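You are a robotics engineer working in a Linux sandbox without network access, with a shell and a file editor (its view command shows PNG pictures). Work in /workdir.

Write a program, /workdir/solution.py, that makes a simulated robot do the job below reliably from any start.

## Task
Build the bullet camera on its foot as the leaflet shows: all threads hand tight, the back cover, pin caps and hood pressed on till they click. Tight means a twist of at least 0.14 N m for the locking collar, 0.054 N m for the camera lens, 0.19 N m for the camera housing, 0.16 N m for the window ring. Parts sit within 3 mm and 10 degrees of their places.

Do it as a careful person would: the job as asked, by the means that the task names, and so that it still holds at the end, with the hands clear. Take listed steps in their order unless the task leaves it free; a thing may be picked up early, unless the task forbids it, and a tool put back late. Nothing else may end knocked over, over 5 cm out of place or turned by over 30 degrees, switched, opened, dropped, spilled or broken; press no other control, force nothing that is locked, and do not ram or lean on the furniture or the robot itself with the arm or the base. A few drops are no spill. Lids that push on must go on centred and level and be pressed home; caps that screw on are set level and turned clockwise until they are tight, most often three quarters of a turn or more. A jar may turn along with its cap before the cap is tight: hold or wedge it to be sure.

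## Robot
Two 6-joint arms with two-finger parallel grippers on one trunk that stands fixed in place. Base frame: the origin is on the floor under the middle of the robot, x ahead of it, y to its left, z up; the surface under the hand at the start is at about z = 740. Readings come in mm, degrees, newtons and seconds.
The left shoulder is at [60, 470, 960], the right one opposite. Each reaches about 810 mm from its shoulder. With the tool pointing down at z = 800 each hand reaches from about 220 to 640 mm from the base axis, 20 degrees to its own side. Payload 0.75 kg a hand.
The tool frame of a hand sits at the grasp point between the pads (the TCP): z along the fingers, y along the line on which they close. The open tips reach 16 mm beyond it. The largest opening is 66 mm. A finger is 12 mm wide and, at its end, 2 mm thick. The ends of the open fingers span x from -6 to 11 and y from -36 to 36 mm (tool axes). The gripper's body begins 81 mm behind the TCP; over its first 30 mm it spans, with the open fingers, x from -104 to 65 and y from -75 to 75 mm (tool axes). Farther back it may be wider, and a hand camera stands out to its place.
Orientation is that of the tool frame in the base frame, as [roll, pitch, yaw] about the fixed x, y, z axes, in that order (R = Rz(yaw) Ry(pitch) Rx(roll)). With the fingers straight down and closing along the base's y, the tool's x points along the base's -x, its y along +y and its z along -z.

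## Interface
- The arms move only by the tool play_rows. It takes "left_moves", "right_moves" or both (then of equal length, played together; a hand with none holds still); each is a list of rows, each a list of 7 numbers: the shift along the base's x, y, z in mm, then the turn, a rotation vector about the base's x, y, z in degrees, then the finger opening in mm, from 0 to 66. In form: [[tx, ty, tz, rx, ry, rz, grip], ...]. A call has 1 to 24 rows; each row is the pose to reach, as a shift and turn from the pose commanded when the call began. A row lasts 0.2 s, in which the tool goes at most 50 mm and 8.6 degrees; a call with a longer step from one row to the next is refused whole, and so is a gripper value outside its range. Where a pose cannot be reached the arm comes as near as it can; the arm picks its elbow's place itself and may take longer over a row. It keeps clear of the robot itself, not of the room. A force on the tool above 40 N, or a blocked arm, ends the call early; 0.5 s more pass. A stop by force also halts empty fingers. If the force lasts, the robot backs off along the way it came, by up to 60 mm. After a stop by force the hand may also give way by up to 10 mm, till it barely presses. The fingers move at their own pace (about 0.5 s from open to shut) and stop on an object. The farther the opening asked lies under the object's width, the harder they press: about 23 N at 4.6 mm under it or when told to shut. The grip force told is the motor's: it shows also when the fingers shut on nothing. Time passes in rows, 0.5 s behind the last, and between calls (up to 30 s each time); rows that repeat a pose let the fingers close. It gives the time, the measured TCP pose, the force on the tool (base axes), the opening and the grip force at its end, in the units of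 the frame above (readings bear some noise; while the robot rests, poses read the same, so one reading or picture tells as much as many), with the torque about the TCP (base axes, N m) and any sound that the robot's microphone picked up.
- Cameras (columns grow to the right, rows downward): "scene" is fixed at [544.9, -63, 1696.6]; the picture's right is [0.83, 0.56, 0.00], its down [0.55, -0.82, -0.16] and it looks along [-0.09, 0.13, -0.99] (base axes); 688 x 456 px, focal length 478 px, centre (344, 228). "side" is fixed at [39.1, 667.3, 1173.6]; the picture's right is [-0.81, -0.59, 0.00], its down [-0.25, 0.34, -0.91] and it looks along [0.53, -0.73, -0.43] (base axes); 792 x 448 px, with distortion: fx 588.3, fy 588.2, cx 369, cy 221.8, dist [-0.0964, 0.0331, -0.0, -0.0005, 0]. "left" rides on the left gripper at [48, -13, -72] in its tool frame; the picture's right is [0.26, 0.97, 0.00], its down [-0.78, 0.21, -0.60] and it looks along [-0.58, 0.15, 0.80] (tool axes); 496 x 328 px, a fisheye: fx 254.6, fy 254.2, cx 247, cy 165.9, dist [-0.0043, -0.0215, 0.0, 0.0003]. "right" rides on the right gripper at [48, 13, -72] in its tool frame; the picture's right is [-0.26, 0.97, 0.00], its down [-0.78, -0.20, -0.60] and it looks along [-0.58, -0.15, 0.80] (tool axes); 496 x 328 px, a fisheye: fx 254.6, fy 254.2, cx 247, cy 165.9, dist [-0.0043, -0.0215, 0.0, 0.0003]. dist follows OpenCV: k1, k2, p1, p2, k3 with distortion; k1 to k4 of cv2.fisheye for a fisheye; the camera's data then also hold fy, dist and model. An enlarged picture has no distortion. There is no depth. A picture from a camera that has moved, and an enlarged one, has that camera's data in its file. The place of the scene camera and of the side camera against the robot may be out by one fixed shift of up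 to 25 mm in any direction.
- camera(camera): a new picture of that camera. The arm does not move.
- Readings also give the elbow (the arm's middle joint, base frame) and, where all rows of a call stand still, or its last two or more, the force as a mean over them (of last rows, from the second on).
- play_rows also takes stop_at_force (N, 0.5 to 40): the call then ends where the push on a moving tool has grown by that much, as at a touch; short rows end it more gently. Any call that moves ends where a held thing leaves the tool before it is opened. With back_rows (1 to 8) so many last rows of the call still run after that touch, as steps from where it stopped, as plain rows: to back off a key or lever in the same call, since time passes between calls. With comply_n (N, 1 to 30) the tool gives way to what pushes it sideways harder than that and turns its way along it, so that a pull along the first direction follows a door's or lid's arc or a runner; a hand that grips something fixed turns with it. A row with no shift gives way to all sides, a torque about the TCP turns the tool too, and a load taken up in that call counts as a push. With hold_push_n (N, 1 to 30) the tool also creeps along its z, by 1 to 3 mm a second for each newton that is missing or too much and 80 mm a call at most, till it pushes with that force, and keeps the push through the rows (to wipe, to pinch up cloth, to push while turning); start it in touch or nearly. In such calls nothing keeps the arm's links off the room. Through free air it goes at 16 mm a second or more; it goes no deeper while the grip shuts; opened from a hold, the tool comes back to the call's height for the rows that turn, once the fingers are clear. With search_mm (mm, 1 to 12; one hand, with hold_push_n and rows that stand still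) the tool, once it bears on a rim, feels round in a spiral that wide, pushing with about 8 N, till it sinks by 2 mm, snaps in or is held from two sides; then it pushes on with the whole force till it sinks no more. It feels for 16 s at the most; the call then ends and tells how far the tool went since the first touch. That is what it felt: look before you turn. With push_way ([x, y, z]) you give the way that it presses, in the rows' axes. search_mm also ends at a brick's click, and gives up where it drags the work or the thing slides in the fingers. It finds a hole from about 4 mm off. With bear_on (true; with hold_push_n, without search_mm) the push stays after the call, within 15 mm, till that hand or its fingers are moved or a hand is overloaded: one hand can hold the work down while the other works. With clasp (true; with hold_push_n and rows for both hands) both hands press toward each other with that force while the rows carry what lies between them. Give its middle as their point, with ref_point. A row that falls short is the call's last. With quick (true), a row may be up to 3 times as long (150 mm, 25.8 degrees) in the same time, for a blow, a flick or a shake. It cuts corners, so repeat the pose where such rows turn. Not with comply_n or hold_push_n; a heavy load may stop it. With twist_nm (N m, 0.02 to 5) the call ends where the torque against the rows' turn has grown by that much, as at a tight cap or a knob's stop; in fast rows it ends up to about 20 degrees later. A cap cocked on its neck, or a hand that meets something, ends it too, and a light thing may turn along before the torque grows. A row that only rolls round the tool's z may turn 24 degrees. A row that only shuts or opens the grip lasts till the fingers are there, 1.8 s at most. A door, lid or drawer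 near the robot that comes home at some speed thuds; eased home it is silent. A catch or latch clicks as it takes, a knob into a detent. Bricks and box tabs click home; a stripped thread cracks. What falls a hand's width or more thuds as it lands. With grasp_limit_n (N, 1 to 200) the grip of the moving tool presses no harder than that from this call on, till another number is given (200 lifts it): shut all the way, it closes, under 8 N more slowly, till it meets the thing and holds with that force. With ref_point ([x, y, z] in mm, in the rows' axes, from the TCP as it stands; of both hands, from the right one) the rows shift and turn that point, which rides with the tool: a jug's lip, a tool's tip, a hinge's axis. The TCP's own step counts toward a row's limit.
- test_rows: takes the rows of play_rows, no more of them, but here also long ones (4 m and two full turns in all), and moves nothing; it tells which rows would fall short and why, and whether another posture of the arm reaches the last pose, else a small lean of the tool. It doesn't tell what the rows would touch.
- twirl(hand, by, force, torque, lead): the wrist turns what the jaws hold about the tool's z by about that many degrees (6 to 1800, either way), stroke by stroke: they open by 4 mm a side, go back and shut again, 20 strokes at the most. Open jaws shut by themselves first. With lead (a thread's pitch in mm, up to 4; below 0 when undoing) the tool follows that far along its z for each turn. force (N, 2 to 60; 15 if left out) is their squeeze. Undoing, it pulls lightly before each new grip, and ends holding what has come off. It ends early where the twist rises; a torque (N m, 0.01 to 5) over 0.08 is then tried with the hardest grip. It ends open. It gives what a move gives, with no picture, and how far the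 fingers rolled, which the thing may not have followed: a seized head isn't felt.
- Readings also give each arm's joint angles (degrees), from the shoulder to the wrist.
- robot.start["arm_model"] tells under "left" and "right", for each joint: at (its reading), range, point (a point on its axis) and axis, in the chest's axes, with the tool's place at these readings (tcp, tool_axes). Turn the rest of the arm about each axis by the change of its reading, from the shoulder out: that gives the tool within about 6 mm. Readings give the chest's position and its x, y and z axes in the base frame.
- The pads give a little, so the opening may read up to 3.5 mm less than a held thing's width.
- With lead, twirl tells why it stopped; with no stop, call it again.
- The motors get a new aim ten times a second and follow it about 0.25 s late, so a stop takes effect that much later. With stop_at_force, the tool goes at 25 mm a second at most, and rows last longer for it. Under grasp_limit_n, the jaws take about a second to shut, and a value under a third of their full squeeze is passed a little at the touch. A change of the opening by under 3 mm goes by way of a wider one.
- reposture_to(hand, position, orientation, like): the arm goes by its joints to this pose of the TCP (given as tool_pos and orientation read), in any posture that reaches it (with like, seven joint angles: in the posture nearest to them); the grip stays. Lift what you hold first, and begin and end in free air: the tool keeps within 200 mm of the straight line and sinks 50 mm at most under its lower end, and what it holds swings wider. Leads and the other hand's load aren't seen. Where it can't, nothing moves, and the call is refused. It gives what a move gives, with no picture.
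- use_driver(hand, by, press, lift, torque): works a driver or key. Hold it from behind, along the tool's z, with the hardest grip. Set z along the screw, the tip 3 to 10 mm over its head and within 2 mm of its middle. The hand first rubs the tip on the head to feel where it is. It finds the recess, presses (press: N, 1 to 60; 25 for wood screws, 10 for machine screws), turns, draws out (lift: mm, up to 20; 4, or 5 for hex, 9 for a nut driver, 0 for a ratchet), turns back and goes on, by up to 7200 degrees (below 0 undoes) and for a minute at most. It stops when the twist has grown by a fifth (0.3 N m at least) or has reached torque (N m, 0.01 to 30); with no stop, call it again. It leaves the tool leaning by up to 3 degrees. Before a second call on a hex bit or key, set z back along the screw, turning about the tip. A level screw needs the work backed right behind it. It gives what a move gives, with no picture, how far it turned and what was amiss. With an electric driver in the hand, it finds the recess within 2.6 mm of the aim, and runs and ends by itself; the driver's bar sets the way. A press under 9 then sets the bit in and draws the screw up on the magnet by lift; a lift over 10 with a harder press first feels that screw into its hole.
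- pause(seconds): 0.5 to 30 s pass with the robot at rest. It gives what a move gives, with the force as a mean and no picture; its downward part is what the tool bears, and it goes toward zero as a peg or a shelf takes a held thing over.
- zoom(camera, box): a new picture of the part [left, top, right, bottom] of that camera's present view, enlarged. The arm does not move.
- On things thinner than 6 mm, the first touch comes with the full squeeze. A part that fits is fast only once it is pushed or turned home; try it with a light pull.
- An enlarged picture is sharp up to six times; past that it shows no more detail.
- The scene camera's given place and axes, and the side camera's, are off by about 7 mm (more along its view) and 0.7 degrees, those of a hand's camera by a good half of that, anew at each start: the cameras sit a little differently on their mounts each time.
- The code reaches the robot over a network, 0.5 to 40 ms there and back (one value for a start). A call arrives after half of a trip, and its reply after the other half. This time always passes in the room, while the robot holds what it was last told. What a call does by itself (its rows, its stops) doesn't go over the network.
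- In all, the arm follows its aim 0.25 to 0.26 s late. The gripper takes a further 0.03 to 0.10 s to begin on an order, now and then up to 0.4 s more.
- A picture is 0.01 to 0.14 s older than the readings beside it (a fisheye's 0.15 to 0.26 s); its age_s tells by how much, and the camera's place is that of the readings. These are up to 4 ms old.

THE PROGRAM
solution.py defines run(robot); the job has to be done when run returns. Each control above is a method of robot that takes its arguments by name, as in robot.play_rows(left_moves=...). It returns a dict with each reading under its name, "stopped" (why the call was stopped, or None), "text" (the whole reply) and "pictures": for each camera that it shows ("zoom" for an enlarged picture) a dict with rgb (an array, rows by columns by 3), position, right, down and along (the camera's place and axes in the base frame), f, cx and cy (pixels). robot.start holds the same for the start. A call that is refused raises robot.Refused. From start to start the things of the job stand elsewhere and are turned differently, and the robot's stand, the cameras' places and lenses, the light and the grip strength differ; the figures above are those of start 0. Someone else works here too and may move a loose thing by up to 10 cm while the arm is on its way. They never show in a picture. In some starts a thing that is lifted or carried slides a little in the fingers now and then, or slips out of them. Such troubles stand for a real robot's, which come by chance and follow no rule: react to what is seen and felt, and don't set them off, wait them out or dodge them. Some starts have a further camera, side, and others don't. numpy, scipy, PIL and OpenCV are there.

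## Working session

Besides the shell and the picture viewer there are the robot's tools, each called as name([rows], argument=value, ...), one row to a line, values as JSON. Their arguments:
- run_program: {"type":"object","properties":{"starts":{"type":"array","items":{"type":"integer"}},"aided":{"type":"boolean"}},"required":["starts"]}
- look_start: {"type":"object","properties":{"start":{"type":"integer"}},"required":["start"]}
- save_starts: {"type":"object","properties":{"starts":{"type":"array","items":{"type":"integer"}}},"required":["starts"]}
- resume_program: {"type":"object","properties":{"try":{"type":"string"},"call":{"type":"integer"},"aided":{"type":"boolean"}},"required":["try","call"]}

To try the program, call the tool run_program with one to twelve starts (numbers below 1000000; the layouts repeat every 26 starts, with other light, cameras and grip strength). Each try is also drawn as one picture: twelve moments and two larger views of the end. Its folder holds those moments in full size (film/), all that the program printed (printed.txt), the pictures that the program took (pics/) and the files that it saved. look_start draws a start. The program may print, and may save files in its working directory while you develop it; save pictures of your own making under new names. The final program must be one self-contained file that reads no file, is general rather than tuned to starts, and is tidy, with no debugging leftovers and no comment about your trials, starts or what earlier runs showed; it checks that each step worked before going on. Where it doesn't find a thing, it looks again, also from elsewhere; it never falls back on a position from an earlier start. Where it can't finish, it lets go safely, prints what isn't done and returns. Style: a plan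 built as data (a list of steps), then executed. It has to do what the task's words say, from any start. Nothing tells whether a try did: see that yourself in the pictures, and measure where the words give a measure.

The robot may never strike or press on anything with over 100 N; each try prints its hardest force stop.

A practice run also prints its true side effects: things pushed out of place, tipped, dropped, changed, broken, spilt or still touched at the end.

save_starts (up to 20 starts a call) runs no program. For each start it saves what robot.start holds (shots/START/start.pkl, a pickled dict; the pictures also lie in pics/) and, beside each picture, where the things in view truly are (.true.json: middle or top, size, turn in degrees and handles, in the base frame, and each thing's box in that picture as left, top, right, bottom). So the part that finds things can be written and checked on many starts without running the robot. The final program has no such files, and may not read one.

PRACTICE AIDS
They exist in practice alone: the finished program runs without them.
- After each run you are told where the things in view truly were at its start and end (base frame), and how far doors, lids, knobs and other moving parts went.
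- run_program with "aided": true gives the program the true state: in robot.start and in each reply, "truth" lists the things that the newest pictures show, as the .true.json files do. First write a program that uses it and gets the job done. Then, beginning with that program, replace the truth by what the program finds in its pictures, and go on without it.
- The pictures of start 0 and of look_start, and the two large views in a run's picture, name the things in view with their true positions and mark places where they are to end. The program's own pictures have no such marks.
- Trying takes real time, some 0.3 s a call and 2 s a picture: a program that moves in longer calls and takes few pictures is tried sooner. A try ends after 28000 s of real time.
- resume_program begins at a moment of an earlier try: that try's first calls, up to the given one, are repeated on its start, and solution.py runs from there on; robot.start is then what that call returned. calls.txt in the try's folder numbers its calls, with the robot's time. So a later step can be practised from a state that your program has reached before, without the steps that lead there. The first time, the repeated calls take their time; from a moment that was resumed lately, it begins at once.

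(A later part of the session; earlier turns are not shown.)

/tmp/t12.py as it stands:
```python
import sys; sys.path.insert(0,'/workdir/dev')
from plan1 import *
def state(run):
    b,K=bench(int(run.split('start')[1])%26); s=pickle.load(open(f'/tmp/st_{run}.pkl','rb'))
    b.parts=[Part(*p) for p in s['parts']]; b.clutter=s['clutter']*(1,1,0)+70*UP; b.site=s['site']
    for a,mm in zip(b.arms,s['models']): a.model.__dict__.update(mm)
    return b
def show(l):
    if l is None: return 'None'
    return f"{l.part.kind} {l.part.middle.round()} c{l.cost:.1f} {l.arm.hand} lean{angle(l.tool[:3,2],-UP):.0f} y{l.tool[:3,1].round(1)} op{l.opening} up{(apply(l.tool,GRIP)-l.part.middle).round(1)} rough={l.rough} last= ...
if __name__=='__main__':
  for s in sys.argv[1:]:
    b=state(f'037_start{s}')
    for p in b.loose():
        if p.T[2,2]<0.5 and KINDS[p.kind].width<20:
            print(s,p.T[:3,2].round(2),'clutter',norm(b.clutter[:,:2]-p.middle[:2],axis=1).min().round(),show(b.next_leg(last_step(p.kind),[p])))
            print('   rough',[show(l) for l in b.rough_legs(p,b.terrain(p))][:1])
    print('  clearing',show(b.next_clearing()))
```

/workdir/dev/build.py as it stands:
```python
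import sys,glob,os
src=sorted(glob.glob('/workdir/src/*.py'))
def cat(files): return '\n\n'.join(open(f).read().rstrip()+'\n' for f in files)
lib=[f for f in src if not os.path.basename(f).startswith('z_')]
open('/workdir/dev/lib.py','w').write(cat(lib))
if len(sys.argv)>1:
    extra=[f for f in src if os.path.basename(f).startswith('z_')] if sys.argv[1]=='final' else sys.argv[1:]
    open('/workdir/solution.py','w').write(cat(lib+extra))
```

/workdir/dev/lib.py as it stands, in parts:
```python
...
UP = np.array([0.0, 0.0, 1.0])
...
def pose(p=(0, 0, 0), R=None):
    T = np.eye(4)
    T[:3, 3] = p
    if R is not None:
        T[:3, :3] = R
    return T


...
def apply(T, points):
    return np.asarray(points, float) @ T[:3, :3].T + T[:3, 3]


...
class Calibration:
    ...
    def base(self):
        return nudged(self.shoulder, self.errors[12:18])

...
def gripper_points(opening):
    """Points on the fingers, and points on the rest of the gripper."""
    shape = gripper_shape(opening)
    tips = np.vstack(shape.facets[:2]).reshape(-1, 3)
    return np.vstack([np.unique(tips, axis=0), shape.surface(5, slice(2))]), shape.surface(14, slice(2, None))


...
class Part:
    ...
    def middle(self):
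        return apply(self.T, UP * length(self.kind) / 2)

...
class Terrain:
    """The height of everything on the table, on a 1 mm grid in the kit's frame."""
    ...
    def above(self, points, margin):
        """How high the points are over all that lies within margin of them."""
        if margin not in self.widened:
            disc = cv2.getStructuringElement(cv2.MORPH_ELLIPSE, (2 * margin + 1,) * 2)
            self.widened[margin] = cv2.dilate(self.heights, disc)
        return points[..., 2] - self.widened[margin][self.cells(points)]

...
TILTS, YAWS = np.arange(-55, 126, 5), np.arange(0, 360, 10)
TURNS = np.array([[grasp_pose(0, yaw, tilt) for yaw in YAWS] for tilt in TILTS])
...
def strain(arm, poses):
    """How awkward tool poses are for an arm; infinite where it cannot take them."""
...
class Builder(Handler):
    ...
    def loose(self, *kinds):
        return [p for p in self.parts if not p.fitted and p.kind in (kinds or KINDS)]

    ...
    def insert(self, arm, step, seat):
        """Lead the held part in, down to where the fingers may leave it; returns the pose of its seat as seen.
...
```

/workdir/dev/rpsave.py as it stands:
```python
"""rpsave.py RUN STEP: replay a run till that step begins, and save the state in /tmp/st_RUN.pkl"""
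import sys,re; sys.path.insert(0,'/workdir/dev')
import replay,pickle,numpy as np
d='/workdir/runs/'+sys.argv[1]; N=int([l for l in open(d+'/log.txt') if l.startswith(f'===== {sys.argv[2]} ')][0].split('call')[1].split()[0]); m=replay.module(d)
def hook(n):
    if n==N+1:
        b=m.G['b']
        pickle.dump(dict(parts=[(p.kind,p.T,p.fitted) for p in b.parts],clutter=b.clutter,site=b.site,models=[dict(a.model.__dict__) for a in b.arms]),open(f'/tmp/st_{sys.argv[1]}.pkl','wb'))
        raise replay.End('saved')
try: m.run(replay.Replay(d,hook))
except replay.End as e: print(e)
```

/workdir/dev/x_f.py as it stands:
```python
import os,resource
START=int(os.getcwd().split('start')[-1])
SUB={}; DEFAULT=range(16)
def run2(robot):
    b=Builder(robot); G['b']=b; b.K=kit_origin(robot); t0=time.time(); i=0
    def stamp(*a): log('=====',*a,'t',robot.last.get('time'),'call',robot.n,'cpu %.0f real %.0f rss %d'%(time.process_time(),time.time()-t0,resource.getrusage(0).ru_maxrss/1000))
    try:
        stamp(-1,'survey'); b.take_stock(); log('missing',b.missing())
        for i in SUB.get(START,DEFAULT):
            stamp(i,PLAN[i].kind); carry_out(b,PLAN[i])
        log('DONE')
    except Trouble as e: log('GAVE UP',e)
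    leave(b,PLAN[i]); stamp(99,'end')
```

```bash
cd /workdir; cat > /tmp/t13.py <<'E'
import sys; sys.path.insert(0,'/tmp')
from t12 import *
b=state('037_start18'); p=[p for p in b.loose() if p.T[2,2]<0.5 and p.kind=='spacer'][0]
print([(q.kind,q.middle.round()) for q in b.loose()])
a=b.arms[1]; print(a.model.base[:3,3])
T=pose(p.middle+UP*2)
for i,t in enumerate(TILTS):
    if 20<=t<=70:
        P=T@TURNS[i]; c=strain(a,P); row=''
        for j in np.flatnonzero(np.isfinite(c)):
            op=22; f,bd=(apply(P[j],x) for x in gripper_points(op))
            ter=Terrain([b.parts[0]],b.clutter); t0=Terrain([b.parts[0]])
            row+=f" {YAWS[j]}:c{c[j]:.0f} f{ter.above(f,1).min():.0f}/{t0.above(f,1).min():.0f} b{ter.above(bd,6).min():.0f}|"
        print(t,row)
E
python /tmp/t13.py; grep "^found" runs/037_start18/log.txt | grep spacer; ls runs/037_start18/v00*
```

```text
[('seal', array([ 45., 231.,  10.])), ('power', array([-45., 235.,  13.])), ('sensor', array([-135.,  235.,   13.])), ('infrared', array([-135.,  155.,   12.])), ('cover', array([-97., 318.,  28.])), ('housing', array([45., 90., 27.])), ('hood', array([-204., -121.,   24.])), ('window', array([  37., -173.,    8.])), ('collar', array([-75.,  -7.,   6.])), ('lens', array([  13., -294.,   13.])), ('cap', array([-93., 162.,   6.])), ('spacer', array([83., 34.,  6.])), ('cap', array([-187.,  -28.,    6.])), ('spacer', array([ 118., -121.,   -4.])), ('spacer', array([121.,  17.,  -6.]))]
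[-459.54 -392.04  215.78]
20 
25 
30 
35 
40  30:c10 f-6/-6 b8| 40:c10 f-9/-9 b8|
45  20:c7 f-7/-7 b-29| 50:c6 f-9/-9 b-23|
50  20:c6 f-7/-7 b-38|
55  10:c14 f-6/-6 b-42| 60:c14 f-9/-9 b-39|
60  20:c8 f-7/-7 b-57|
65  20:c10 f-8/-8 b-64| 50:c9 f-9/-9 b-35|
70  20:c17 f-8/-8 b-72| 50:c16 f-9/-9 b-36|
found spacer q0.78 [83. 34.  6.] t0 y-0 TRUE 82 34 -0.5 y167 t0
found spacer q0.68 [ -37. -324.   -5.] t0 y1 TRUE -37 -323 -10.5 y42 t0
found spacer q0.60 [ 118. -122.   -4.] t0 y-0 TRUE 117 -121 -10.5 y69 t0
found spacer q0.50 [-200.  -52.    2.] t88 y1 TRUE 82 34 -0.5 y167 t0
found spacer q0.47 [121.  17.  -5.] t94 y3 TRUE 120 17 -11.5 y-3 t90
found spacer q0.45 [-200.   62.    4.] t83 y2 TRUE 82 34 -0.5 y167 t0
found spacer q0.67 [ -36. -324.   -4.] t0 y-0 TRUE -37 -323 -10.5 y42 t0
found spacer q0.52 [-200.  -53.    2.] t90 y15 TRUE 82 34 -0.5 y167 t0
found spacer q0.51 [-200.   60.    3.] t89 y-1 TRUE 82 34 -0.5 y167 t0
found spacer q0.42 [161. 264.  -2.] t96 y4 TRUE 82 34 -0.5 y167 t0
found spacer q0.67 [ -37. -324.   -5.] t0 y-1 TRUE -37 -323 -10.5 y42 t0
found spacer q0.56 [-200.  -51.    2.] t93 y13 TRUE 82 34 -0.5 y167 t0
found spacer q0.46 [-200.   60.    3.] t87 y1 TRUE 82 34 -0.5 y167 t0
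found spacer q0.46 [-199.   -9.    3.] t90 y-12 TRUE 82 34 -0.5 y167 t0
found spacer q0.68 [ -37. -325.   -4.] t0 y0 TRUE -37 -323 -10.5 y42 t0
found spacer q0.53 [-200.   61.    3.] t87 y-1 TRUE -169 85 11.5 y-132 t1
found spacer q0.49 [-200.  -52.    2.] t91 y2 TRUE -169 85 11.5 y-132 t1
found spacer q0.47 [-200.   -9.    3.] t94 y16 TRUE -169 85 11.5 y-132 t1
found spacer q0.69 [ -37. -325.   -4.] t0 y-0 TRUE -37 -323 -10.5 y42 t0
found spacer q0.51 [-200.  -52.    2.] t92 y2 TRUE -169 85 11.5 y-132 t1
found spacer q0.49 [-200.   61.    3.] t89 y-0 TRUE -169 85 11.5 y-132 t1
found spacer q0.40 [161. 264.  -3.] t88 y-3 TRUE 89 36 0.5 y158 t1
found spacer q0.67 [ -37. -325.   -4.] t0 y-1 TRUE -37 -323 -10.5 y42 t0
found spacer q0.54 [-200.  -52.    3.] t91 y15 TRUE -169 85 11.5 y-132 t1
found spacer q0.46 [-200.   61.    2.] t94 y11 TRUE -169 85 11.5 y-132 t1
found spacer q0.45 [-199.   -9.    3.] t91 y-12 TRUE -169 85 11.5 y-132 t1
found spacer q0.73 [ -37. -325.   -4.] t0 y-0 TRUE -37 -323 -10.5 y42 t0
found spacer q0.52 [-200.  -53.    6.] t0 y-0 TRUE -169 85 11.5 y-132 t1
found spacer q0.42 [-200.   60.    3.] t88 y-1 TRUE -169 85 11.5 y-132 t1
found spacer q0.70 [ -37. -326.   -4.] t0 y0 TRUE -37 -323 -10.5 y42 t0
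found spacer q0.59 [-200.  -53.    2.] t89 y18 TRUE -169 85 11.5 y-132 t1
found spacer q0.54 [-200.   33.    5.] t0 y0 TRUE -169 85 11.5 y-132 t1
found spacer q0.49 [-201.   61.    4.] t87 y-1 TRUE -169 85 11.5 y-132 t1
found spacer q0.62 [ -37. -326.   -4.] t0 y-1 TRUE -37 -323 -10.5 y42 t0
found spacer q0.55 [-200.  -59.    2.] t88 y14 TRUE -169 85 11.5 y-132 t1
found spacer q0.53 [-200.   61.    3.] t89 y-0 TRUE -169 85 11.5 y-132 t1
found spacer q0.44 [-199.   -9.    3.] t90 y-13 TRUE -169 85 11.5 y-132 t1
runs/037_start18/v001_inspected.jpg
runs/037_start18/v002_inspected.jpg
runs/037_start18/v003_inspected.jpg
runs/037_start18/v004_inspected.jpg
runs/037_start18/v005_inspected.jpg
runs/037_start18/v006_inspected.jpg
runs/037_start18/v007_inspected.jpg
runs/037_start18/v008_inspected.jpg
runs/037_start18/v009_inspected.jpg
```

```bash
cd /workdir; python dev/build.py dev/exp.py dev/x_f.py; python dev/chk.py; sed -n '/    def descend/,/    @property/p;/    def press/,/    def stroke_plan/p' src/l_fitting.py
```

```text
UNDEFINED traceback in carry_out
UNUSED Builder
UNUSED carry_out
UNUSED take_stock
    def descend(self, arm, step, seat, goal):
        """Lower the held part towards its seat and look; returns the seat as seen, and how far the part is off it."""
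        point = arm.hold[:3, 3]
        left = arm.lower(goal[:3, 3] + UP * (step.free - step.seat), point, sweep=1.2, tries=8)
        views, foot = self.sight_stack(arm, step, apply(arm.T, point), 48)
        self.measure_held(arm, views)
        dbg("inserted", left, gap(foot @ seat, arm.held.T))
        return foot @ seat, gap(foot @ seat, arm.held.T)

    def insert(self, arm, step, seat):
        """Lead the held part in, down to where the fingers may leave it; returns the pose of its seat as seen.

        A part that has entered is not drawn off again if that can be helped, as it could lift the camera out of its nest.
        """
        for _ in range(7):
            goal = self.hover(arm, step, seat)
            point, entry = arm.hold[:3, 3], goal[:3, 3] + UP * (step.entry - step.seat)
            arm.settle(entry + 7 * UP, point, across=1.5, band=(-3, 6), tries=5)
            arm.settle(entry + 3 * UP, point, across=step.slack, band=(-1.5, 1.5))
            for last in (False, False, True):
                goal, off = self.descend(arm, step, seat, goal)
                height, tilt = step.seat + off[2], norm(off[3:5])
                rim = height + KINDS[step.kind].width / 2 * np.radians(max(tilt - 4, 0))
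                if rim > step.entry - 0.4 or norm(off[:2]) > 4.5:
                    break
                if height < step.free + 2.5 or last and step.finish != "screw" and height < step.entry - 4:
                    return goal
                if tilt > 3:
                    arm.glide(nudged(arm.held.T, np.r_[-off[:2], 1.5, -off[3:5] * min(1, 6 / tilt), 0]) @ inv(arm.hold))
                arm.settle(goal[:3, 3] + UP * (off[2] + 1.5), arm.hold[:3, 3], across=step.slack, tries=4)
            arm.glide(lift(step.entry - height + 8) @ arm.T)
        raise Trouble(f"the {step.kind} does not go in")

    @property
    def press(self, step):
        """Press the placed part home with the shut fingertips: at the step's button, or where its rim is highest."""
        part, terrain = self.placed, self.terrain()
        rim = cloud(part.kind)[norm(cloud(part.kind)[:, :2], axis=1) > KINDS[part.kind].width / 2 - 1.5]
        button, rows = step.button or rim[apply(part.T, rim)[:, 2].argmax()], (TILTS >= 15) & (TILTS <= 45)
        poses = (pose(apply(part.T, button)) @ TURNS[rows] @ pose(GRIP - TIP)).reshape(-1, 4, 4)
        costs = [np.maximum(strain(arm, poses), strain(arm, lift(20) @ poses)) + 12 * (1 + poses[:, 2, 2])
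                 + 20 * (terrain.room(lift(1.5) @ poses, 0) == 0) for arm in self.arms]
        hand, best = np.unravel_index(np.argmin(costs), np.shape(costs))
        arm = self.arms[hand]
        arm.grip(0, grasp_limit_n=FULL)
        self.travel(arm, lift(12) @ poses[best])
        self.watch(arm, [arm.T, poses[best]])
        foot, placed = self.sight_placed(arm, step)
        point, home = apply(foot @ placed, button), apply(foot @ pose((*step.at, step.seat)), button)
        arm.settle(point + 3 * UP, TIP, across=0.7, band=(-1.5, 1.5))
        arm.lower(np.r_[point[:2], home[2] + (step.finish == "click")], TIP, tries=1)
        self.click(arm, point, TIP, 21 if step.finish == "click" else 3)
        arm.glide(lift(15) @ arm.T)
        arm.grip(opening_for(part.kind))
        return arm

    def stroke_plan(self, step):
```

```bash
cd /workdir; python - <<'E'
import sys; sys.path.insert(0,'dev'); from ed import *
sub('src/l_fitting.py','home[2] + (step.finish == "click")]','min(point[2] - 1, home[2] + 1)]')
E
python dev/build.py dev/exp.py dev/x_f.py; du -sh runs; df -h /workdir | tail -1
```

```text
4.5G	runs
/dev/vda        252G  6.2G   75G   8% /
```

run_program(starts=[14,19,20,22,24,25,1,3,4,6,7,13], aided=true)

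```text
start 14: the program ran to its end; ended at 1752 s after 1403 calls; force stops 0; side effects: none; picture: runs/038_start14/film.png
truly, at the start (base frame, mm): sealing ring middle [575.0, 251.0, 760.0], turned -90.0 degrees; power board middle [485.0, 255.0, 763.0], turned -90.0 degrees; sensor board middle [395.0, 255.0, 763.0], turned -90.0 degrees; infrared board middle [395.0, 175.0, 762.0], turned -90.0 degrees; short spacer middle [343.0, 29.0, 755.0], turned -166.0 degrees; short spacer middle [356.0, 88.0, 755.0], turned -54.0 degrees; short spacer middle [609.0, 73.0, 755.0], turned 120.0 degrees; short spacer middle [632.0, -214.0, 755.0], turned -105.0 degrees; locking collar middle [472.0, -170.0, 756.0], turned 55.0 degrees; back cover middle [295.0, 143.0, 778.0], turned -154.0 degrees; camera lens middle [324.0, -103.0, 763.0], turned -50.0 degrees; pin cap middle [599.0, 157.0, 756.0], turned -123.0 degrees; pin cap middle [394.0, 73.0, 756.0], turned 152.0 degrees; camera housing middle [306.0, -197.0, 774.0], turned -17.0 degrees; window ring middle [564.0, -138.0, 758.0], turned -101.0 degrees; sun hood middle [478.0, -253.0, 773.0], turned 116.0 degrees
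truly, at the end (base frame, mm): sealing ring middle [530.0, 19.0, 808.0], turned -140.0 degrees; power board middle [530.0, 20.0, 822.0], turned -90.0 degrees; sensor board middle [529.0, 19.0, 835.0], turned -90.0 degrees; infrared board middle [529.0, 19.0, 847.0], turned -91.0 degrees; short spacer middle [530.0, 36.0, 824.0], turned -77.0 degrees; short spacer middle [530.0, 3.0, 824.0], turned 67.0 degrees; short spacer middle [530.0, 36.0, 837.0], turned 136.0 degrees; short spacer middle [529.0, 2.0, 837.0], turned -74.0 degrees; locking collar middle [530.0, 19.0, 786.0], turned 155.0 degrees; back cover middle [530.0, 19.0, 814.0], turned 90.0 degrees; camera lens middle [529.0, 19.0, 847.0], turned -31.0 degrees; pin cap middle [530.0, 36.0, 851.0], turned -150.0 degrees; pin cap middle [530.0, 2.0, 851.0], turned -155.0 degrees; camera housing middle [530.0, 19.0, 837.0], turned -136.0 degrees; window ring middle [530.0, 19.0, 867.0], turned -120.0 degrees; sun hood middle [530.0, 19.0, 872.0], turned -91.0 degrees

start 19: the program ran to its end; ended at 1745 s after 1386 calls; force stops 0; side effects: none; picture: runs/038_start19/film.png
truly, at the start (base frame, mm): sealing ring middle [575.0, 151.0, 760.0], turned -90.0 degrees; power board middle [485.0, 155.0, 763.0], turned -90.0 degrees; sensor board middle [395.0, 155.0, 763.0], turned -90.0 degrees; infrared board middle [395.0, 75.0, 762.0], turned -90.0 degrees; short spacer middle [410.0, -128.0, 755.0], turned 85.0 degrees; short spacer middle [300.0, 53.0, 745.0], turned -57.0 degrees; short spacer middle [614.0, -123.0, 755.0], turned 94.0 degrees; locking collar middle [347.0, -78.0, 756.0], turned 95.0 degrees; back cover middle [629.0, -235.0, 788.0], turned -7.0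 degrees; camera lens middle [520.0, 88.0, 763.0], turned 51.0 degrees; pin cap middle [427.0, -193.0, 756.0], turned -136.0 degrees; pin cap middle [634.0, -325.0, 756.0], turned 32.0 degrees; camera housing middle [297.0, -200.0, 772.0], turned -26.0 degrees; window ring middle [528.0, -192.0, 758.0], turned -15.0 degrees; sun hood middle [540.0, -291.0, 773.0], turned 61.0 degrees; camera kit board middle [480.0, -80.0, 752.0], turned -90.0 degrees
truly, at the end (base frame, mm): sealing ring middle [531.0, -80.0, 808.0], turned -162.0 degrees; power board middle [531.0, -80.0, 822.0], turned -90.0 degrees; sensor board middle [530.0, -80.0, 835.0], turned -89.0 degrees; infrared board middle [530.0, -80.0, 847.0], turned -90.0 degrees; short spacer middle [530.0, -97.0, 824.0], turned -157.0 degrees; short spacer middle [530.0, -63.0, 824.0], turned -22.0 degrees; short spacer middle [530.0, -97.0, 837.0], turned 45.0 degrees; locking collar middle [530.0, -80.0, 786.0], turned -154.0 degrees; back cover middle [530.0, -80.0, 814.0], turned 90.0 degrees; camera lens middle [530.0, -80.0, 847.0], turned 90.0 degrees; pin cap middle [530.0, -97.0, 851.0], turned -52.0 degrees; pin cap middle [530.0, -63.0, 852.0], turned 130.0 degrees; camera housing middle [530.0, -80.0, 837.0], turned -180.0 degrees; window ring middle [530.0, -80.0, 867.0], turned -35.0 degrees; sun hood middle [530.0, -80.0, 872.0], turned -90.0 degrees; red t-shirt middle [420.0, -570.0, 773.0], its own corners (two of the hem, then the upper outer ends) [[403.0, -436.0, 758.0], [397.0, -555.0, 812.0], [543.0, -476.0, 746.0], [333.0, -484.0, 789.0]], the middle of its top edge [460.0, -696.0, 757.0], 14% lying open

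start 20: the program ran to its end; ended at 1958 s after 1558 calls; force stops 0; side effects: none; picture: runs/038_start20/film.png
truly, at the start (base frame, mm): sealing ring middle [575.0, 151.0, 760.0], turned -90.0 degrees; power board middle [485.0, 155.0, 763.0], turned -90.0 degrees; sensor board middle [395.0, 155.0, 763.0], turned -90.0 degrees; infrared board middle [395.0, 75.0, 762.0], turned -90.0 degrees; short spacer middle [336.0, -98.0, 755.0], turned 150.0 degrees; short spacer middle [614.0, -61.0, 755.0], turned -4.0 degrees; short spacer middle [437.0, 86.0, 755.0], turned -144.0 degrees; short spacer middle [537.0, -153.0, 755.0], turned 127.0 degrees; locking collar middle [305.0, -173.0, 751.0], turned -59.0 degrees; back cover middle [587.0, 48.0, 788.0], turned -113.0 degrees; camera lens middle [423.0, -131.0, 763.0], turned -124.0 degrees; pin cap middle [455.0, -366.0, 756.0], turned -23.0 degrees; pin cap middle [333.0, 62.0, 756.0], turned -78.0 degrees; camera housing middle [343.0, -278.0, 777.0], turned 122.0 degrees; window ring middle [542.0, -355.0, 758.0], turned 27.0 degrees; sun hood middle [625.0, -184.0, 773.0], turned 96.0 degrees
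truly, at the end (base frame, mm): sealing ring middle [532.0, -79.0, 808.0], turned -150.0 degrees; power board middle [531.0, -80.0, 822.0], turned -90.0 degrees; sensor board middle [531.0, -80.0, 835.0], turned -90.0 degrees; infrared board middle [531.0, -79.0, 847.0], turned -90.0 degrees; short spacer middle [531.0, -97.0, 837.0], turned 42.0 degrees; short spacer middle [532.0, -63.0, 824.0], turned 21.0 degrees; short spacer middle [532.0, -63.0, 837.0], turned -155.0 degrees; short spacer middle [531.0, -97.0, 824.0], turned 112.0 degrees; locking collar middle [531.0, -79.0, 786.0], turned 142.0 degrees; back cover middle [531.0, -79.0, 814.0], turned -90.0 degrees; camera lens middle [531.0, -80.0, 847.0], turned 107.0 degrees; pin cap middle [531.0, -96.0, 851.0], turned 152.0 degrees; pin cap middle [531.0, -62.0, 851.0], turned -65.0 degrees; camera housing middle [531.0, -79.0, 837.0], turned 13.0 degrees; window ring middle [531.0, -79.0, 867.0], turned 178.0 degrees; sun hood middle [531.0, -79.0, 872.0], turned -92.0 degrees
spacer: the spacer does not sit in the fingers as it should

start 22: the program ran to its end; ended at 1831 s after 1529 calls; force stops 0; side effects: none; picture: runs/038_start22/film.png
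truly, at the start (base frame, mm): sealing ring middle [575.0, 201.0, 760.0], turned -90.0 degrees; power board middle [485.0, 205.0, 763.0], turned -90.0 degrees; sensor board middle [395.0, 205.0, 763.0], turned -90.0 degrees; infrared board middle [395.0, 125.0, 762.0], turned -90.0 degrees; short spacer middle [382.0, -39.0, 755.0], turned 147.0 degrees; short spacer middle [422.0, 18.0, 755.0], turned -52.0 degrees; short spacer middle [301.0, 34.0, 745.0], turned 125.0 degrees; short spacer middle [365.0, 50.0, 755.0], turned -111.0 degrees; locking collar middle [506.0, -98.0, 756.0], turned -113.0 degrees; back cover middle [304.0, 193.0, 778.0], turned 19.0 degrees; camera lens middle [287.0, 77.0, 753.0], turned 89.0 degrees; pin cap middle [322.0, -246.0, 756.0], turned -69.0 degrees; pin cap middle [395.0, -329.0, 756.0], turned -96.0 degrees; camera housing middle [582.0, -136.0, 777.0], turned 158.0 degrees; window ring middle [326.0, -104.0, 758.0], turned -97.0 degrees; sun hood middle [531.0, -296.0, 773.0], turned -161.0 degrees
truly, at the end (base frame, mm): sealing ring middle [531.0, -30.0, 808.0], turned -151.0 degrees; power board middle [531.0, -30.0, 822.0], turned -92.0 degrees; sensor board middle [530.0, -30.0, 835.0], turned -92.0 degrees; infrared board middle [531.0, -30.0, 847.0], turned -91.0 degrees; short spacer middle [531.0, -47.0, 837.0], turned 81.0 degrees; short spacer middle [532.0, -13.0, 824.0], turned -90.0 degrees; short spacer middle [531.0, -13.0, 837.0], turned 152.0 degrees; short spacer middle [531.0, -46.0, 824.0], turned -126.0 degrees; locking collar middle [531.0, -30.0, 786.0], turned -143.0 degrees; back cover middle [531.0, -30.0, 814.0], turned -92.0 degrees; camera lens middle [530.0, -30.0, 847.0], turned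 68.0 degrees; pin cap middle [530.0, -47.0, 851.0], turned -128.0 degrees; pin cap middle [531.0, -13.0, 851.0], turned 72.0 degrees; camera housing middle [531.0, -30.0, 837.0], turned 166.0 degrees; window ring middle [531.0, -30.0, 867.0], turned 121.0 degrees; sun hood middle [531.0, -30.0, 872.0], turned -95.0 degrees

start 24: the program ran to its end; ended at 2013 s after 1629 calls; force stops 0; side effects: none; picture: runs/038_start24/film.png
truly, at the start (base frame, mm): sealing ring middle [575.0, 251.0, 760.0], turned -90.0 degrees; power board middle [485.0, 255.0, 763.0], turned -90.0 degrees; sensor board middle [395.0, 255.0, 763.0], turned -90.0 degrees; infrared board middle [395.0, 175.0, 762.0], turned -90.0 degrees; short spacer middle [353.0, 142.0, 755.0], turned 87.0 degrees; short spacer middle [637.0, -26.0, 755.0], turned 150.0 degrees; short spacer middle [475.0, 33.0, 755.0], turned 53.0 degrees; short spacer middle [622.0, -169.0, 755.0], turned -111.0 degrees; locking collar middle [647.0, 142.0, 753.0], turned 75.0 degrees; back cover middle [619.0, 57.0, 788.0], turned 6.0 degrees; camera lens middle [524.0, 107.0, 763.0], turned 9.0 degrees; pin cap middle [298.0, -62.0, 746.0], turned 55.0 degrees; pin cap middle [460.0, 147.0, 756.0], turned -50.0 degrees; camera housing middle [357.0, 14.0, 777.0], turned 60.0 degrees; window ring middle [637.0, -236.0, 758.0], turned 77.0 degrees; sun hood middle [541.0, -121.0, 773.0], turned 62.0 degrees
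truly, at the end (base frame, mm): sealing ring middle [530.0, 19.0, 808.0], turned -137.0 degrees; power board middle [531.0, 19.0, 822.0], turned -89.0 degrees; sensor board middle [531.0, 20.0, 835.0], turned -89.0 degrees; infrared board middle [531.0, 19.0, 847.0], turned -90.0 degrees; short spacer middle [531.0, 2.0, 824.0], turned -24.0 degrees; short spacer middle [530.0, 37.0, 824.0], turned 25.0 degrees; short spacer middle [531.0, 2.0, 837.0], turned -89.0 degrees; locking collar middle [530.0, 19.0, 786.0], turned 70.0 degrees; back cover middle [530.0, 19.0, 814.0], turned -89.0 degrees; camera lens middle [531.0, 20.0, 847.0], turned -59.0 degrees; pin cap middle [531.0, 2.0, 851.0], turned 143.0 degrees; pin cap middle [530.0, 36.0, 851.0], turned 61.0 degrees; camera housing middle [530.0, 19.0, 837.0], turned 1.0 degrees; window ring middle [530.0, 19.0, 867.0], turned 142.0 degrees; sun hood middle [530.0, 19.0, 872.0], turned -92.0 degrees; red t-shirt middle [420.0, -470.0, 773.0], its own corners (two of the hem, then the upper outer ends) [[403.0, -336.0, 758.0], [396.0, -455.0, 812.0], [543.0, -376.0, 746.0], [333.0, -384.0, 789.0]], the middle of its top edge [459.0, -596.0, 757.0], 14% lying open
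cap: the cap is not where it was

start 25: the program ran to its end; ended at 1933 s after 1544 calls; force stops 0; side effects: none; picture: runs/038_start25/film.png
truly, at the start (base frame, mm): sealing ring middle [575.0, 251.0, 760.0], turned -90.0 degrees; power board middle [485.0, 255.0, 763.0], turned -90.0 degrees; sensor board middle [395.0, 255.0, 763.0], turned -90.0 degrees; infrared board middle [395.0, 175.0, 762.0], turned -90.0 degrees; short spacer middle [606.0, 199.0, 755.0], turned -41.0 degrees; short spacer middle [432.0, -137.0, 755.0], turned -161.0 degrees; short spacer middle [323.0, 88.0, 755.0], turned 104.0 degrees; short spacer middle [393.0, -278.0, 755.0], turned 38.0 degrees; locking collar middle [557.0, 107.0, 756.0], turned 60.0 degrees; back cover middle [628.0, 125.0, 788.0], turned -16.0 degrees; camera lens middle [623.0, -127.0, 763.0], turned 173.0 degrees; pin cap middle [564.0, -49.0, 756.0], turned 91.0 degrees; pin cap middle [443.0, -298.0, 746.0], turned -150.0 degrees; camera housing middle [613.0, 24.0, 777.0], turned 55.0 degrees; window ring middle [412.0, -11.0, 758.0], turned 120.0 degrees; sun hood middle [586.0, -194.0, 773.0], turned 73.0 degrees
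truly, at the end (base frame, mm): sealing ring middle [531.0, 20.0, 808.0], turned -137.0 degrees; power board middle [531.0, 19.0, 822.0], turned -89.0 degrees; sensor board middle [530.0, 20.0, 835.0], turned -89.0 degrees; infrared board middle [530.0, 20.0, 847.0], turned -89.0 degrees; short spacer middle [529.0, 37.0, 824.0], turned -62.0 degrees; short spacer middle [531.0, 3.0, 837.0], turned -57.0 degrees; short spacer middle [531.0, 3.0, 824.0], turned 15.0 degrees; short spacer middle [530.0, 37.0, 837.0], turned 161.0 degrees; locking collar middle [530.0, 20.0, 786.0], turned 81.0 degrees; back cover middle [530.0, 20.0, 814.0], turned -89.0 degrees; camera lens middle [530.0, 20.0, 847.0], turned -176.0 degrees; pin cap middle [530.0, 37.0, 851.0], turned -64.0 degrees; pin cap middle [531.0, 3.0, 851.0], turned 5.0 degrees; camera housing middle [530.0, 20.0, 837.0], turned 36.0 degrees; window ring middle [530.0, 20.0, 867.0], turned 91.0 degrees; sun hood middle [530.0, 20.0, 872.0], turned -88.0 degrees

start 1: the program ran to its end; ended at 2286 s after 1794 calls; force stops 0; side effects: none; picture: runs/038_start1/film.png
truly, at the start (base frame, mm): sealing ring middle [575.0, 351.0, 760.0], turned -90.0 degrees; power board middle [485.0, 355.0, 763.0], turned -90.0 degrees; sensor board middle [395.0, 355.0, 763.0], turned -90.0 degrees; infrared board middle [395.0, 275.0, 762.0], turned -90.0 degrees; short spacer middle [345.0, 88.0, 755.0], turned 106.0 degrees; short spacer middle [523.0, 303.0, 755.0], turned 148.0 degrees; short spacer middle [339.0, 57.0, 755.0], turned -86.0 degrees; short spacer middle [305.0, 54.0, 745.0], turned -94.0 degrees; locking collar middle [580.0, 424.0, 754.0], turned -77.0 degrees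; back cover middle [476.0, 25.0, 788.0], turned 92.0 degrees; camera lens middle [329.0, 20.0, 763.0], turned -37.0 degrees; pin cap middle [650.0, -144.0, 744.0], turned -95.0 degrees; pin cap middle [414.0, 146.0, 756.0], turned -96.0 degrees; camera housing middle [634.0, 95.0, 777.0], turned -98.0 degrees; window ring middle [370.0, -154.0, 758.0], turned 15.0 degrees; sun hood middle [609.0, -67.0, 773.0], turned -41.0 degrees
truly, at the end (base frame, mm): sealing ring middle [531.0, 120.0, 808.0], turned -119.0 degrees; power board middle [531.0, 120.0, 822.0], turned -90.0 degrees; sensor board middle [531.0, 119.0, 835.0], turned -90.0 degrees; infrared board middle [531.0, 119.0, 847.0], turned -90.0 degrees; short spacer middle [531.0, 103.0, 837.0], turned 17.0 degrees; short spacer middle [531.0, 103.0, 824.0], turned -13.0 degrees; short spacer middle [531.0, 137.0, 824.0], turned 157.0 degrees; short spacer middle [531.0, 137.0, 837.0], turned -112.0 degrees; locking collar middle [531.0, 120.0, 786.0], turned -146.0 degrees; back cover middle [531.0, 120.0, 814.0], turned 90.0 degrees; camera lens middle [531.0, 119.0, 847.0], turned -17.0 degrees; pin cap middle [531.0, 137.0, 851.0], turned 95.0 degrees; pin cap middle [531.0, 103.0, 851.0], turned 103.0 degrees; camera housing middle [531.0, 120.0, 837.0], turned -68.0 degrees; window ring middle [531.0, 120.0, 867.0], turned 65.0 degrees; sun hood middle [531.0, 120.0, 872.0], turned -91.0 degrees
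sensor: the sensor left the fingers

start 3: the program ran to its end; ended at 2057 s after 1670 calls; force stops 0; side effects: none; picture: runs/038_start3/film.png
truly, at the start (base frame, mm): sealing ring middle [575.0, 251.0, 760.0], turned -90.0 degrees; power board middle [485.0, 255.0, 763.0], turned -90.0 degrees; sensor board middle [395.0, 255.0, 763.0], turned -90.0 degrees; infrared board middle [395.0, 175.0, 762.0], turned -90.0 degrees; short spacer middle [295.0, 153.0, 745.0], turned -26.0 degrees; short spacer middle [497.0, -133.0, 755.0], turned -38.0 degrees; short spacer middle [582.0, -42.0, 755.0], turned 41.0 degrees; locking collar middle [444.0, -142.0, 756.0], turned -36.0 degrees; back cover middle [565.0, 177.0, 788.0], turned -13.0 degrees; camera lens middle [533.0, -149.0, 763.0], turned 87.0 degrees; pin cap middle [538.0, -290.0, 744.0], turned 179.0 degrees; camera housing middle [598.0, -108.0, 777.0], turned -19.0 degrees; window ring middle [367.0, -233.0, 758.0], turned 95.0 degrees; sun hood middle [418.0, 50.0, 773.0], turned -137.0 degrees; camera kit board middle [480.0, 20.0, 752.0], turned -90.0 degrees; camera foot middle [530.0, 20.0, 771.0], turned -90.0 degrees
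truly, at the end (base frame, mm): sealing ring middle [531.0, 18.0, 808.0], turned -140.0 degrees; power board middle [531.0, 19.0, 822.0], turned -90.0 degrees; sensor board middle [531.0, 19.0, 835.0], turned -90.0 degrees; infrared board middle [531.0, 19.0, 847.0], turned -90.0 degrees; short spacer middle [531.0, 2.0, 824.0], turned 125.0 degrees; short spacer middle [531.0, 2.0, 837.0], turned 14.0 degrees; short spacer middle [530.0, 36.0, 824.0], turned 32.0 degrees; locking collar middle [531.0, 19.0, 786.0], turned 57.0 degrees; back cover middle [531.0, 19.0, 814.0], turned -90.0 degrees; camera lens middle [531.0, 19.0, 847.0], turned 158.0 degrees; camera housing middle [531.0, 19.0, 837.0], turned 22.0 degrees; window ring middle [531.0, 19.0, 867.0], turned -141.0 degrees; sun hood middle [531.0, 19.0, 872.0], turned -91.0 degrees; red t-shirt middle [420.0, -470.0, 773.0], its own corners (two of the hem, then the upper outer ends) [[403.0, -336.0, 758.0], [396.0, -455.0, 812.0], [543.0, -376.0, 746.0], [333.0, -384.0, 789.0]], the middle of its top edge [459.0, -596.0, 757.0], 14% lying open; grey washing basket middle [430.0, -476.0, 760.0], turned -90.0 degrees; teal t-shirt middle [674.0, 501.0, 772.0], its own corners (two of the hem, then the upper outer ends) [[648.0, 652.0, 749.0], [667.0, 506.0, 806.0], [795.0, 594.0, 745.0], [589.0, 585.0, 786.0]], the middle of its top edge [711.0, 370.0, 752.0], 15% lying open

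start 4: the program ran to its end; ended at 2935 s after 2666 calls; force stops 1, the hardest at 48 N; side effects: none; picture: runs/038_start4/film.png
truly, at the start (base frame, mm): sealing ring middle [575.0, 301.0, 760.0], turned -90.0 degrees; power board middle [485.0, 305.0, 763.0], turned -90.0 degrees; sensor board middle [395.0, 305.0, 763.0], turned -90.0 degrees; infrared board middle [395.0, 225.0, 762.0], turned -90.0 degrees; short spacer middle [294.0, 366.0, 745.0], turned -104.0 degrees; short spacer middle [418.0, -8.0, 755.0], turned 90.0 degrees; short spacer middle [326.0, -121.0, 755.0], turned 46.0 degrees; short spacer middle [582.0, 44.0, 755.0], turned 52.0 degrees; locking collar middle [503.0, 9.0, 756.0], turned 158.0 degrees; back cover middle [291.0, 187.0, 769.0], turned 56.0 degrees; camera lens middle [679.0, -187.0, 748.0], turned -17.0 degrees; pin cap middle [312.0, 260.0, 744.0], turned -81.0 degrees; pin cap middle [626.0, -222.0, 756.0], turned -178.0 degrees; camera housing middle [305.0, -32.0, 774.0], turned -165.0 degrees; window ring middle [491.0, -72.0, 758.0], turned -3.0 degrees; sun hood middle [535.0, -210.0, 773.0], turned -4.0 degrees
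truly, at the end (base frame, mm): sealing ring middle [535.0, 60.0, 808.0], turned -121.0 degrees; power board middle [535.0, 60.0, 822.0], turned -90.0 degrees; sensor board middle [535.0, 60.0, 835.0], turned -91.0 degrees; infrared board middle [535.0, 60.0, 847.0], turned -91.0 degrees; short spacer middle [535.0, 77.0, 837.0], turned -2.0 degrees; short spacer middle [534.0, 42.0, 824.0], turned 122.0 degrees; short spacer middle [535.0, 43.0, 837.0], turned 41.0 degrees; short spacer middle [535.0, 77.0, 824.0], turned -34.0 degrees; locking collar middle [535.0, 60.0, 786.0], turned -161.0 degrees; back cover middle [535.0, 60.0, 814.0], turned -90.0 degrees; camera lens middle [535.0, 60.0, 847.0], turned 165.0 degrees; pin cap middle [312.0, 260.0, 744.0], turned -81.0 degrees; pin cap middle [535.0, 43.0, 851.0], turned -128.0 degrees; camera housing middle [306.0, -40.0, 773.0], turned -173.0 degrees; window ring middle [496.0, -83.0, 758.0], turned -3.0 degrees; sun hood middle [541.0, -221.0, 773.0], turned -4.0 degrees
cap: the cap could not be brought into a fit grasp
cap: the cap could not be brought into a fit grasp
cap: the cap is not where it was
cap: the left arm was stopped
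cap: no cap is in sight
cap: no cap is in sight
cap: no cap is in sight
cap: the cap could not be brought into a fit grasp

start 6: the program ran to its end; ended at 2133 s after 1759 calls; force stops 0; side effects: none; picture: runs/038_start6/film.png
truly, at the start (base frame, mm): sealing ring middle [625.0, 201.0, 760.0], turned -90.0 degrees; power board middle [535.0, 205.0, 763.0], turned -90.0 degrees; sensor board middle [445.0, 205.0, 763.0], turned -90.0 degrees; infrared board middle [445.0, 125.0, 762.0], turned -90.0 degrees; short spacer middle [645.0, 262.0, 755.0], turned -156.0 degrees; short spacer middle [383.0, -284.0, 755.0], turned -85.0 degrees; short spacer middle [530.0, -337.0, 744.0], turned 148.0 degrees; short spacer middle [446.0, -164.0, 755.0], turned -80.0 degrees; locking collar middle [366.0, -187.0, 754.0], turned -105.0 degrees; back cover middle [364.0, 3.0, 778.0], turned 88.0 degrees; camera lens middle [659.0, -199.0, 763.0], turned 89.0 degrees; pin cap middle [520.0, -27.0, 756.0], turned -14.0 degrees; pin cap middle [468.0, 52.0, 756.0], turned -128.0 degrees; camera housing middle [444.0, -296.0, 777.0], turned 88.0 degrees; window ring middle [361.0, -92.0, 755.0], turned -173.0 degrees; sun hood middle [614.0, -288.0, 773.0], turned 91.0 degrees
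truly, at the end (base frame, mm): sealing ring middle [579.0, -31.0, 808.0], turned -143.0 degrees; power board middle [579.0, -31.0, 822.0], turned -90.0 degrees; sensor board middle [579.0, -30.0, 835.0], turned -91.0 degrees; infrared board middle [579.0, -30.0, 847.0], turned -91.0 degrees; short spacer middle [579.0, -13.0, 824.0], turned 124.0 degrees; short spacer middle [579.0, -48.0, 824.0], turned -21.0 degrees; short spacer middle [579.0, -13.0, 837.0], turned -25.0 degrees; short spacer middle [579.0, -47.0, 837.0], turned 20.0 degrees; locking collar middle [579.0, -31.0, 786.0], turned 110.0 degrees; back cover middle [579.0, -31.0, 814.0], turned 90.0 degrees; camera lens middle [579.0, -30.0, 847.0], turned 119.0 degrees; pin cap middle [579.0, -48.0, 851.0], turned 57.0 degrees; pin cap middle [579.0, -14.0, 851.0], turned -88.0 degrees; camera housing middle [579.0, -31.0, 837.0], turned -159.0 degrees; window ring middle [579.0, -31.0, 867.0], turned 50.0 degrees; sun hood middle [579.0, -31.0, 872.0], turned -91.0 degrees
spacer: the spacer is not where it was put

start 7: the program ran to its end; ended at 2143 s after 1669 calls; force stops 0; side effects: none; picture: runs/038_start7/film.png
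truly, at the start (base frame, mm): sealing ring middle [575.0, 251.0, 760.0], turned -90.0 degrees; power board middle [485.0, 255.0, 763.0], turned -90.0 degrees; sensor board middle [395.0, 255.0, 763.0], turned -90.0 degrees; infrared board middle [395.0, 175.0, 762.0], turned -90.0 degrees; short spacer middle [400.0, -197.0, 755.0], turned 139.0 degrees; short spacer middle [475.0, 359.0, 745.0], turned 42.0 degrees; short spacer middle [287.0, 4.0, 745.0], turned 174.0 degrees; short spacer middle [348.0, 109.0, 755.0], turned 127.0 degrees; locking collar middle [340.0, 41.0, 756.0], turned -63.0 degrees; back cover middle [651.0, 286.0, 778.0], turned 82.0 degrees; camera lens middle [416.0, -94.0, 763.0], turned 21.0 degrees; pin cap middle [326.0, 198.0, 756.0], turned -113.0 degrees; pin cap middle [410.0, 90.0, 756.0], turned -9.0 degrees; camera housing middle [292.0, -111.0, 772.0], turned -149.0 degrees; window ring middle [486.0, -98.0, 758.0], turned 46.0 degrees; sun hood middle [633.0, -269.0, 770.0], turned 173.0 degrees
truly, at the end (base frame, mm): sealing ring middle [531.0, 19.0, 808.0], turned -139.0 degrees; power board middle [531.0, 20.0, 822.0], turned -89.0 degrees; sensor board middle [530.0, 20.0, 835.0], turned -90.0 degrees; infrared board middle [531.0, 20.0, 847.0], turned -90.0 degrees; short spacer middle [530.0, 3.0, 837.0], turned -129.0 degrees; short spacer middle [531.0, 36.0, 824.0], turned -100.0 degrees; short spacer middle [530.0, 37.0, 837.0], turned 125.0 degrees; short spacer middle [530.0, 3.0, 824.0], turned 38.0 degrees; locking collar middle [530.0, 19.0, 786.0], turned -134.0 degrees; back cover middle [530.0, 19.0, 814.0], turned 90.0 degrees; camera lens middle [530.0, 20.0, 847.0], turned 12.0 degrees; pin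 cap middle [530.0, 36.0, 851.0], turned 102.0 degrees; pin cap middle [530.0, 2.0, 851.0], turned 24.0 degrees; camera housing middle [530.0, 19.0, 837.0], turned -71.0 degrees; window ring middle [530.0, 19.0, 867.0], turned 102.0 degrees; sun hood middle [530.0, 19.0, 872.0], turned -91.0 degrees

start 13: the program ran to its end; ended at 2638 s after 1934 calls; force stops 0; side effects: none; picture: runs/038_start13/film.png
truly, at the start (base frame, mm): sealing ring middle [575.0, 351.0, 760.0], turned -90.0 degrees; power board middle [485.0, 355.0, 763.0], turned -90.0 degrees; sensor board middle [395.0, 355.0, 763.0], turned -90.0 degrees; infrared board middle [395.0, 275.0, 762.0], turned -90.0 degrees; short spacer middle [593.0, -48.0, 755.0], turned 172.0 degrees; short spacer middle [464.0, -87.0, 755.0], turned -86.0 degrees; short spacer middle [296.0, 81.0, 745.0], turned -68.0 degrees; short spacer middle [329.0, -122.0, 755.0], turned -71.0 degrees; locking collar middle [501.0, -121.0, 756.0], turned -12.0 degrees; back cover middle [509.0, 4.0, 788.0], turned 24.0 degrees; camera lens middle [446.0, 300.0, 763.0], turned -43.0 degrees; pin cap middle [508.0, -195.0, 746.0], turned -39.0 degrees; pin cap middle [493.0, -169.0, 756.0], turned 7.0 degrees; camera housing middle [433.0, -171.0, 777.0], turned -90.0 degrees; window ring middle [310.0, 140.0, 755.0], turned 83.0 degrees; sun hood middle [355.0, -45.0, 773.0], turned 117.0 degrees
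truly, at the end (base frame, mm): sealing ring middle [531.0, 120.0, 808.0], turned -108.0 degrees; power board middle [531.0, 120.0, 822.0], turned -89.0 degrees; sensor board middle [531.0, 120.0, 835.0], turned -89.0 degrees; infrared board middle [531.0, 120.0, 847.0], turned -88.0 degrees; short spacer middle [530.0, 137.0, 837.0], turned 171.0 degrees; short spacer middle [531.0, 103.0, 837.0], turned -43.0 degrees; short spacer middle [531.0, 103.0, 824.0], turned -106.0 degrees; short spacer middle [530.0, 137.0, 824.0], turned -44.0 degrees; locking collar middle [531.0, 120.0, 786.0], turned 37.0 degrees; back cover middle [531.0, 120.0, 814.0], turned 91.0 degrees; camera lens middle [531.0, 120.0, 847.0], turned -163.0 degrees; pin cap middle [531.0, 103.0, 851.0], turned 158.0 degrees; camera housing middle [531.0, 120.0, 837.0], turned 59.0 degrees; window ring middle [531.0, 120.0, 867.0], turned -118.0 degrees; sun hood middle [531.0, 120.0, 872.0], turned -91.0 degrees; red t-shirt middle [420.0, -370.0, 773.0], its own corners (two of the hem, then the upper outer ends) [[403.0, -236.0, 758.0], [396.0, -355.0, 812.0], [543.0, -276.0, 746.0], [333.0, -284.0, 789.0]], the middle of its top edge [459.0, -496.0, 757.0], 14% lying open
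cover: no cover is in sight
```

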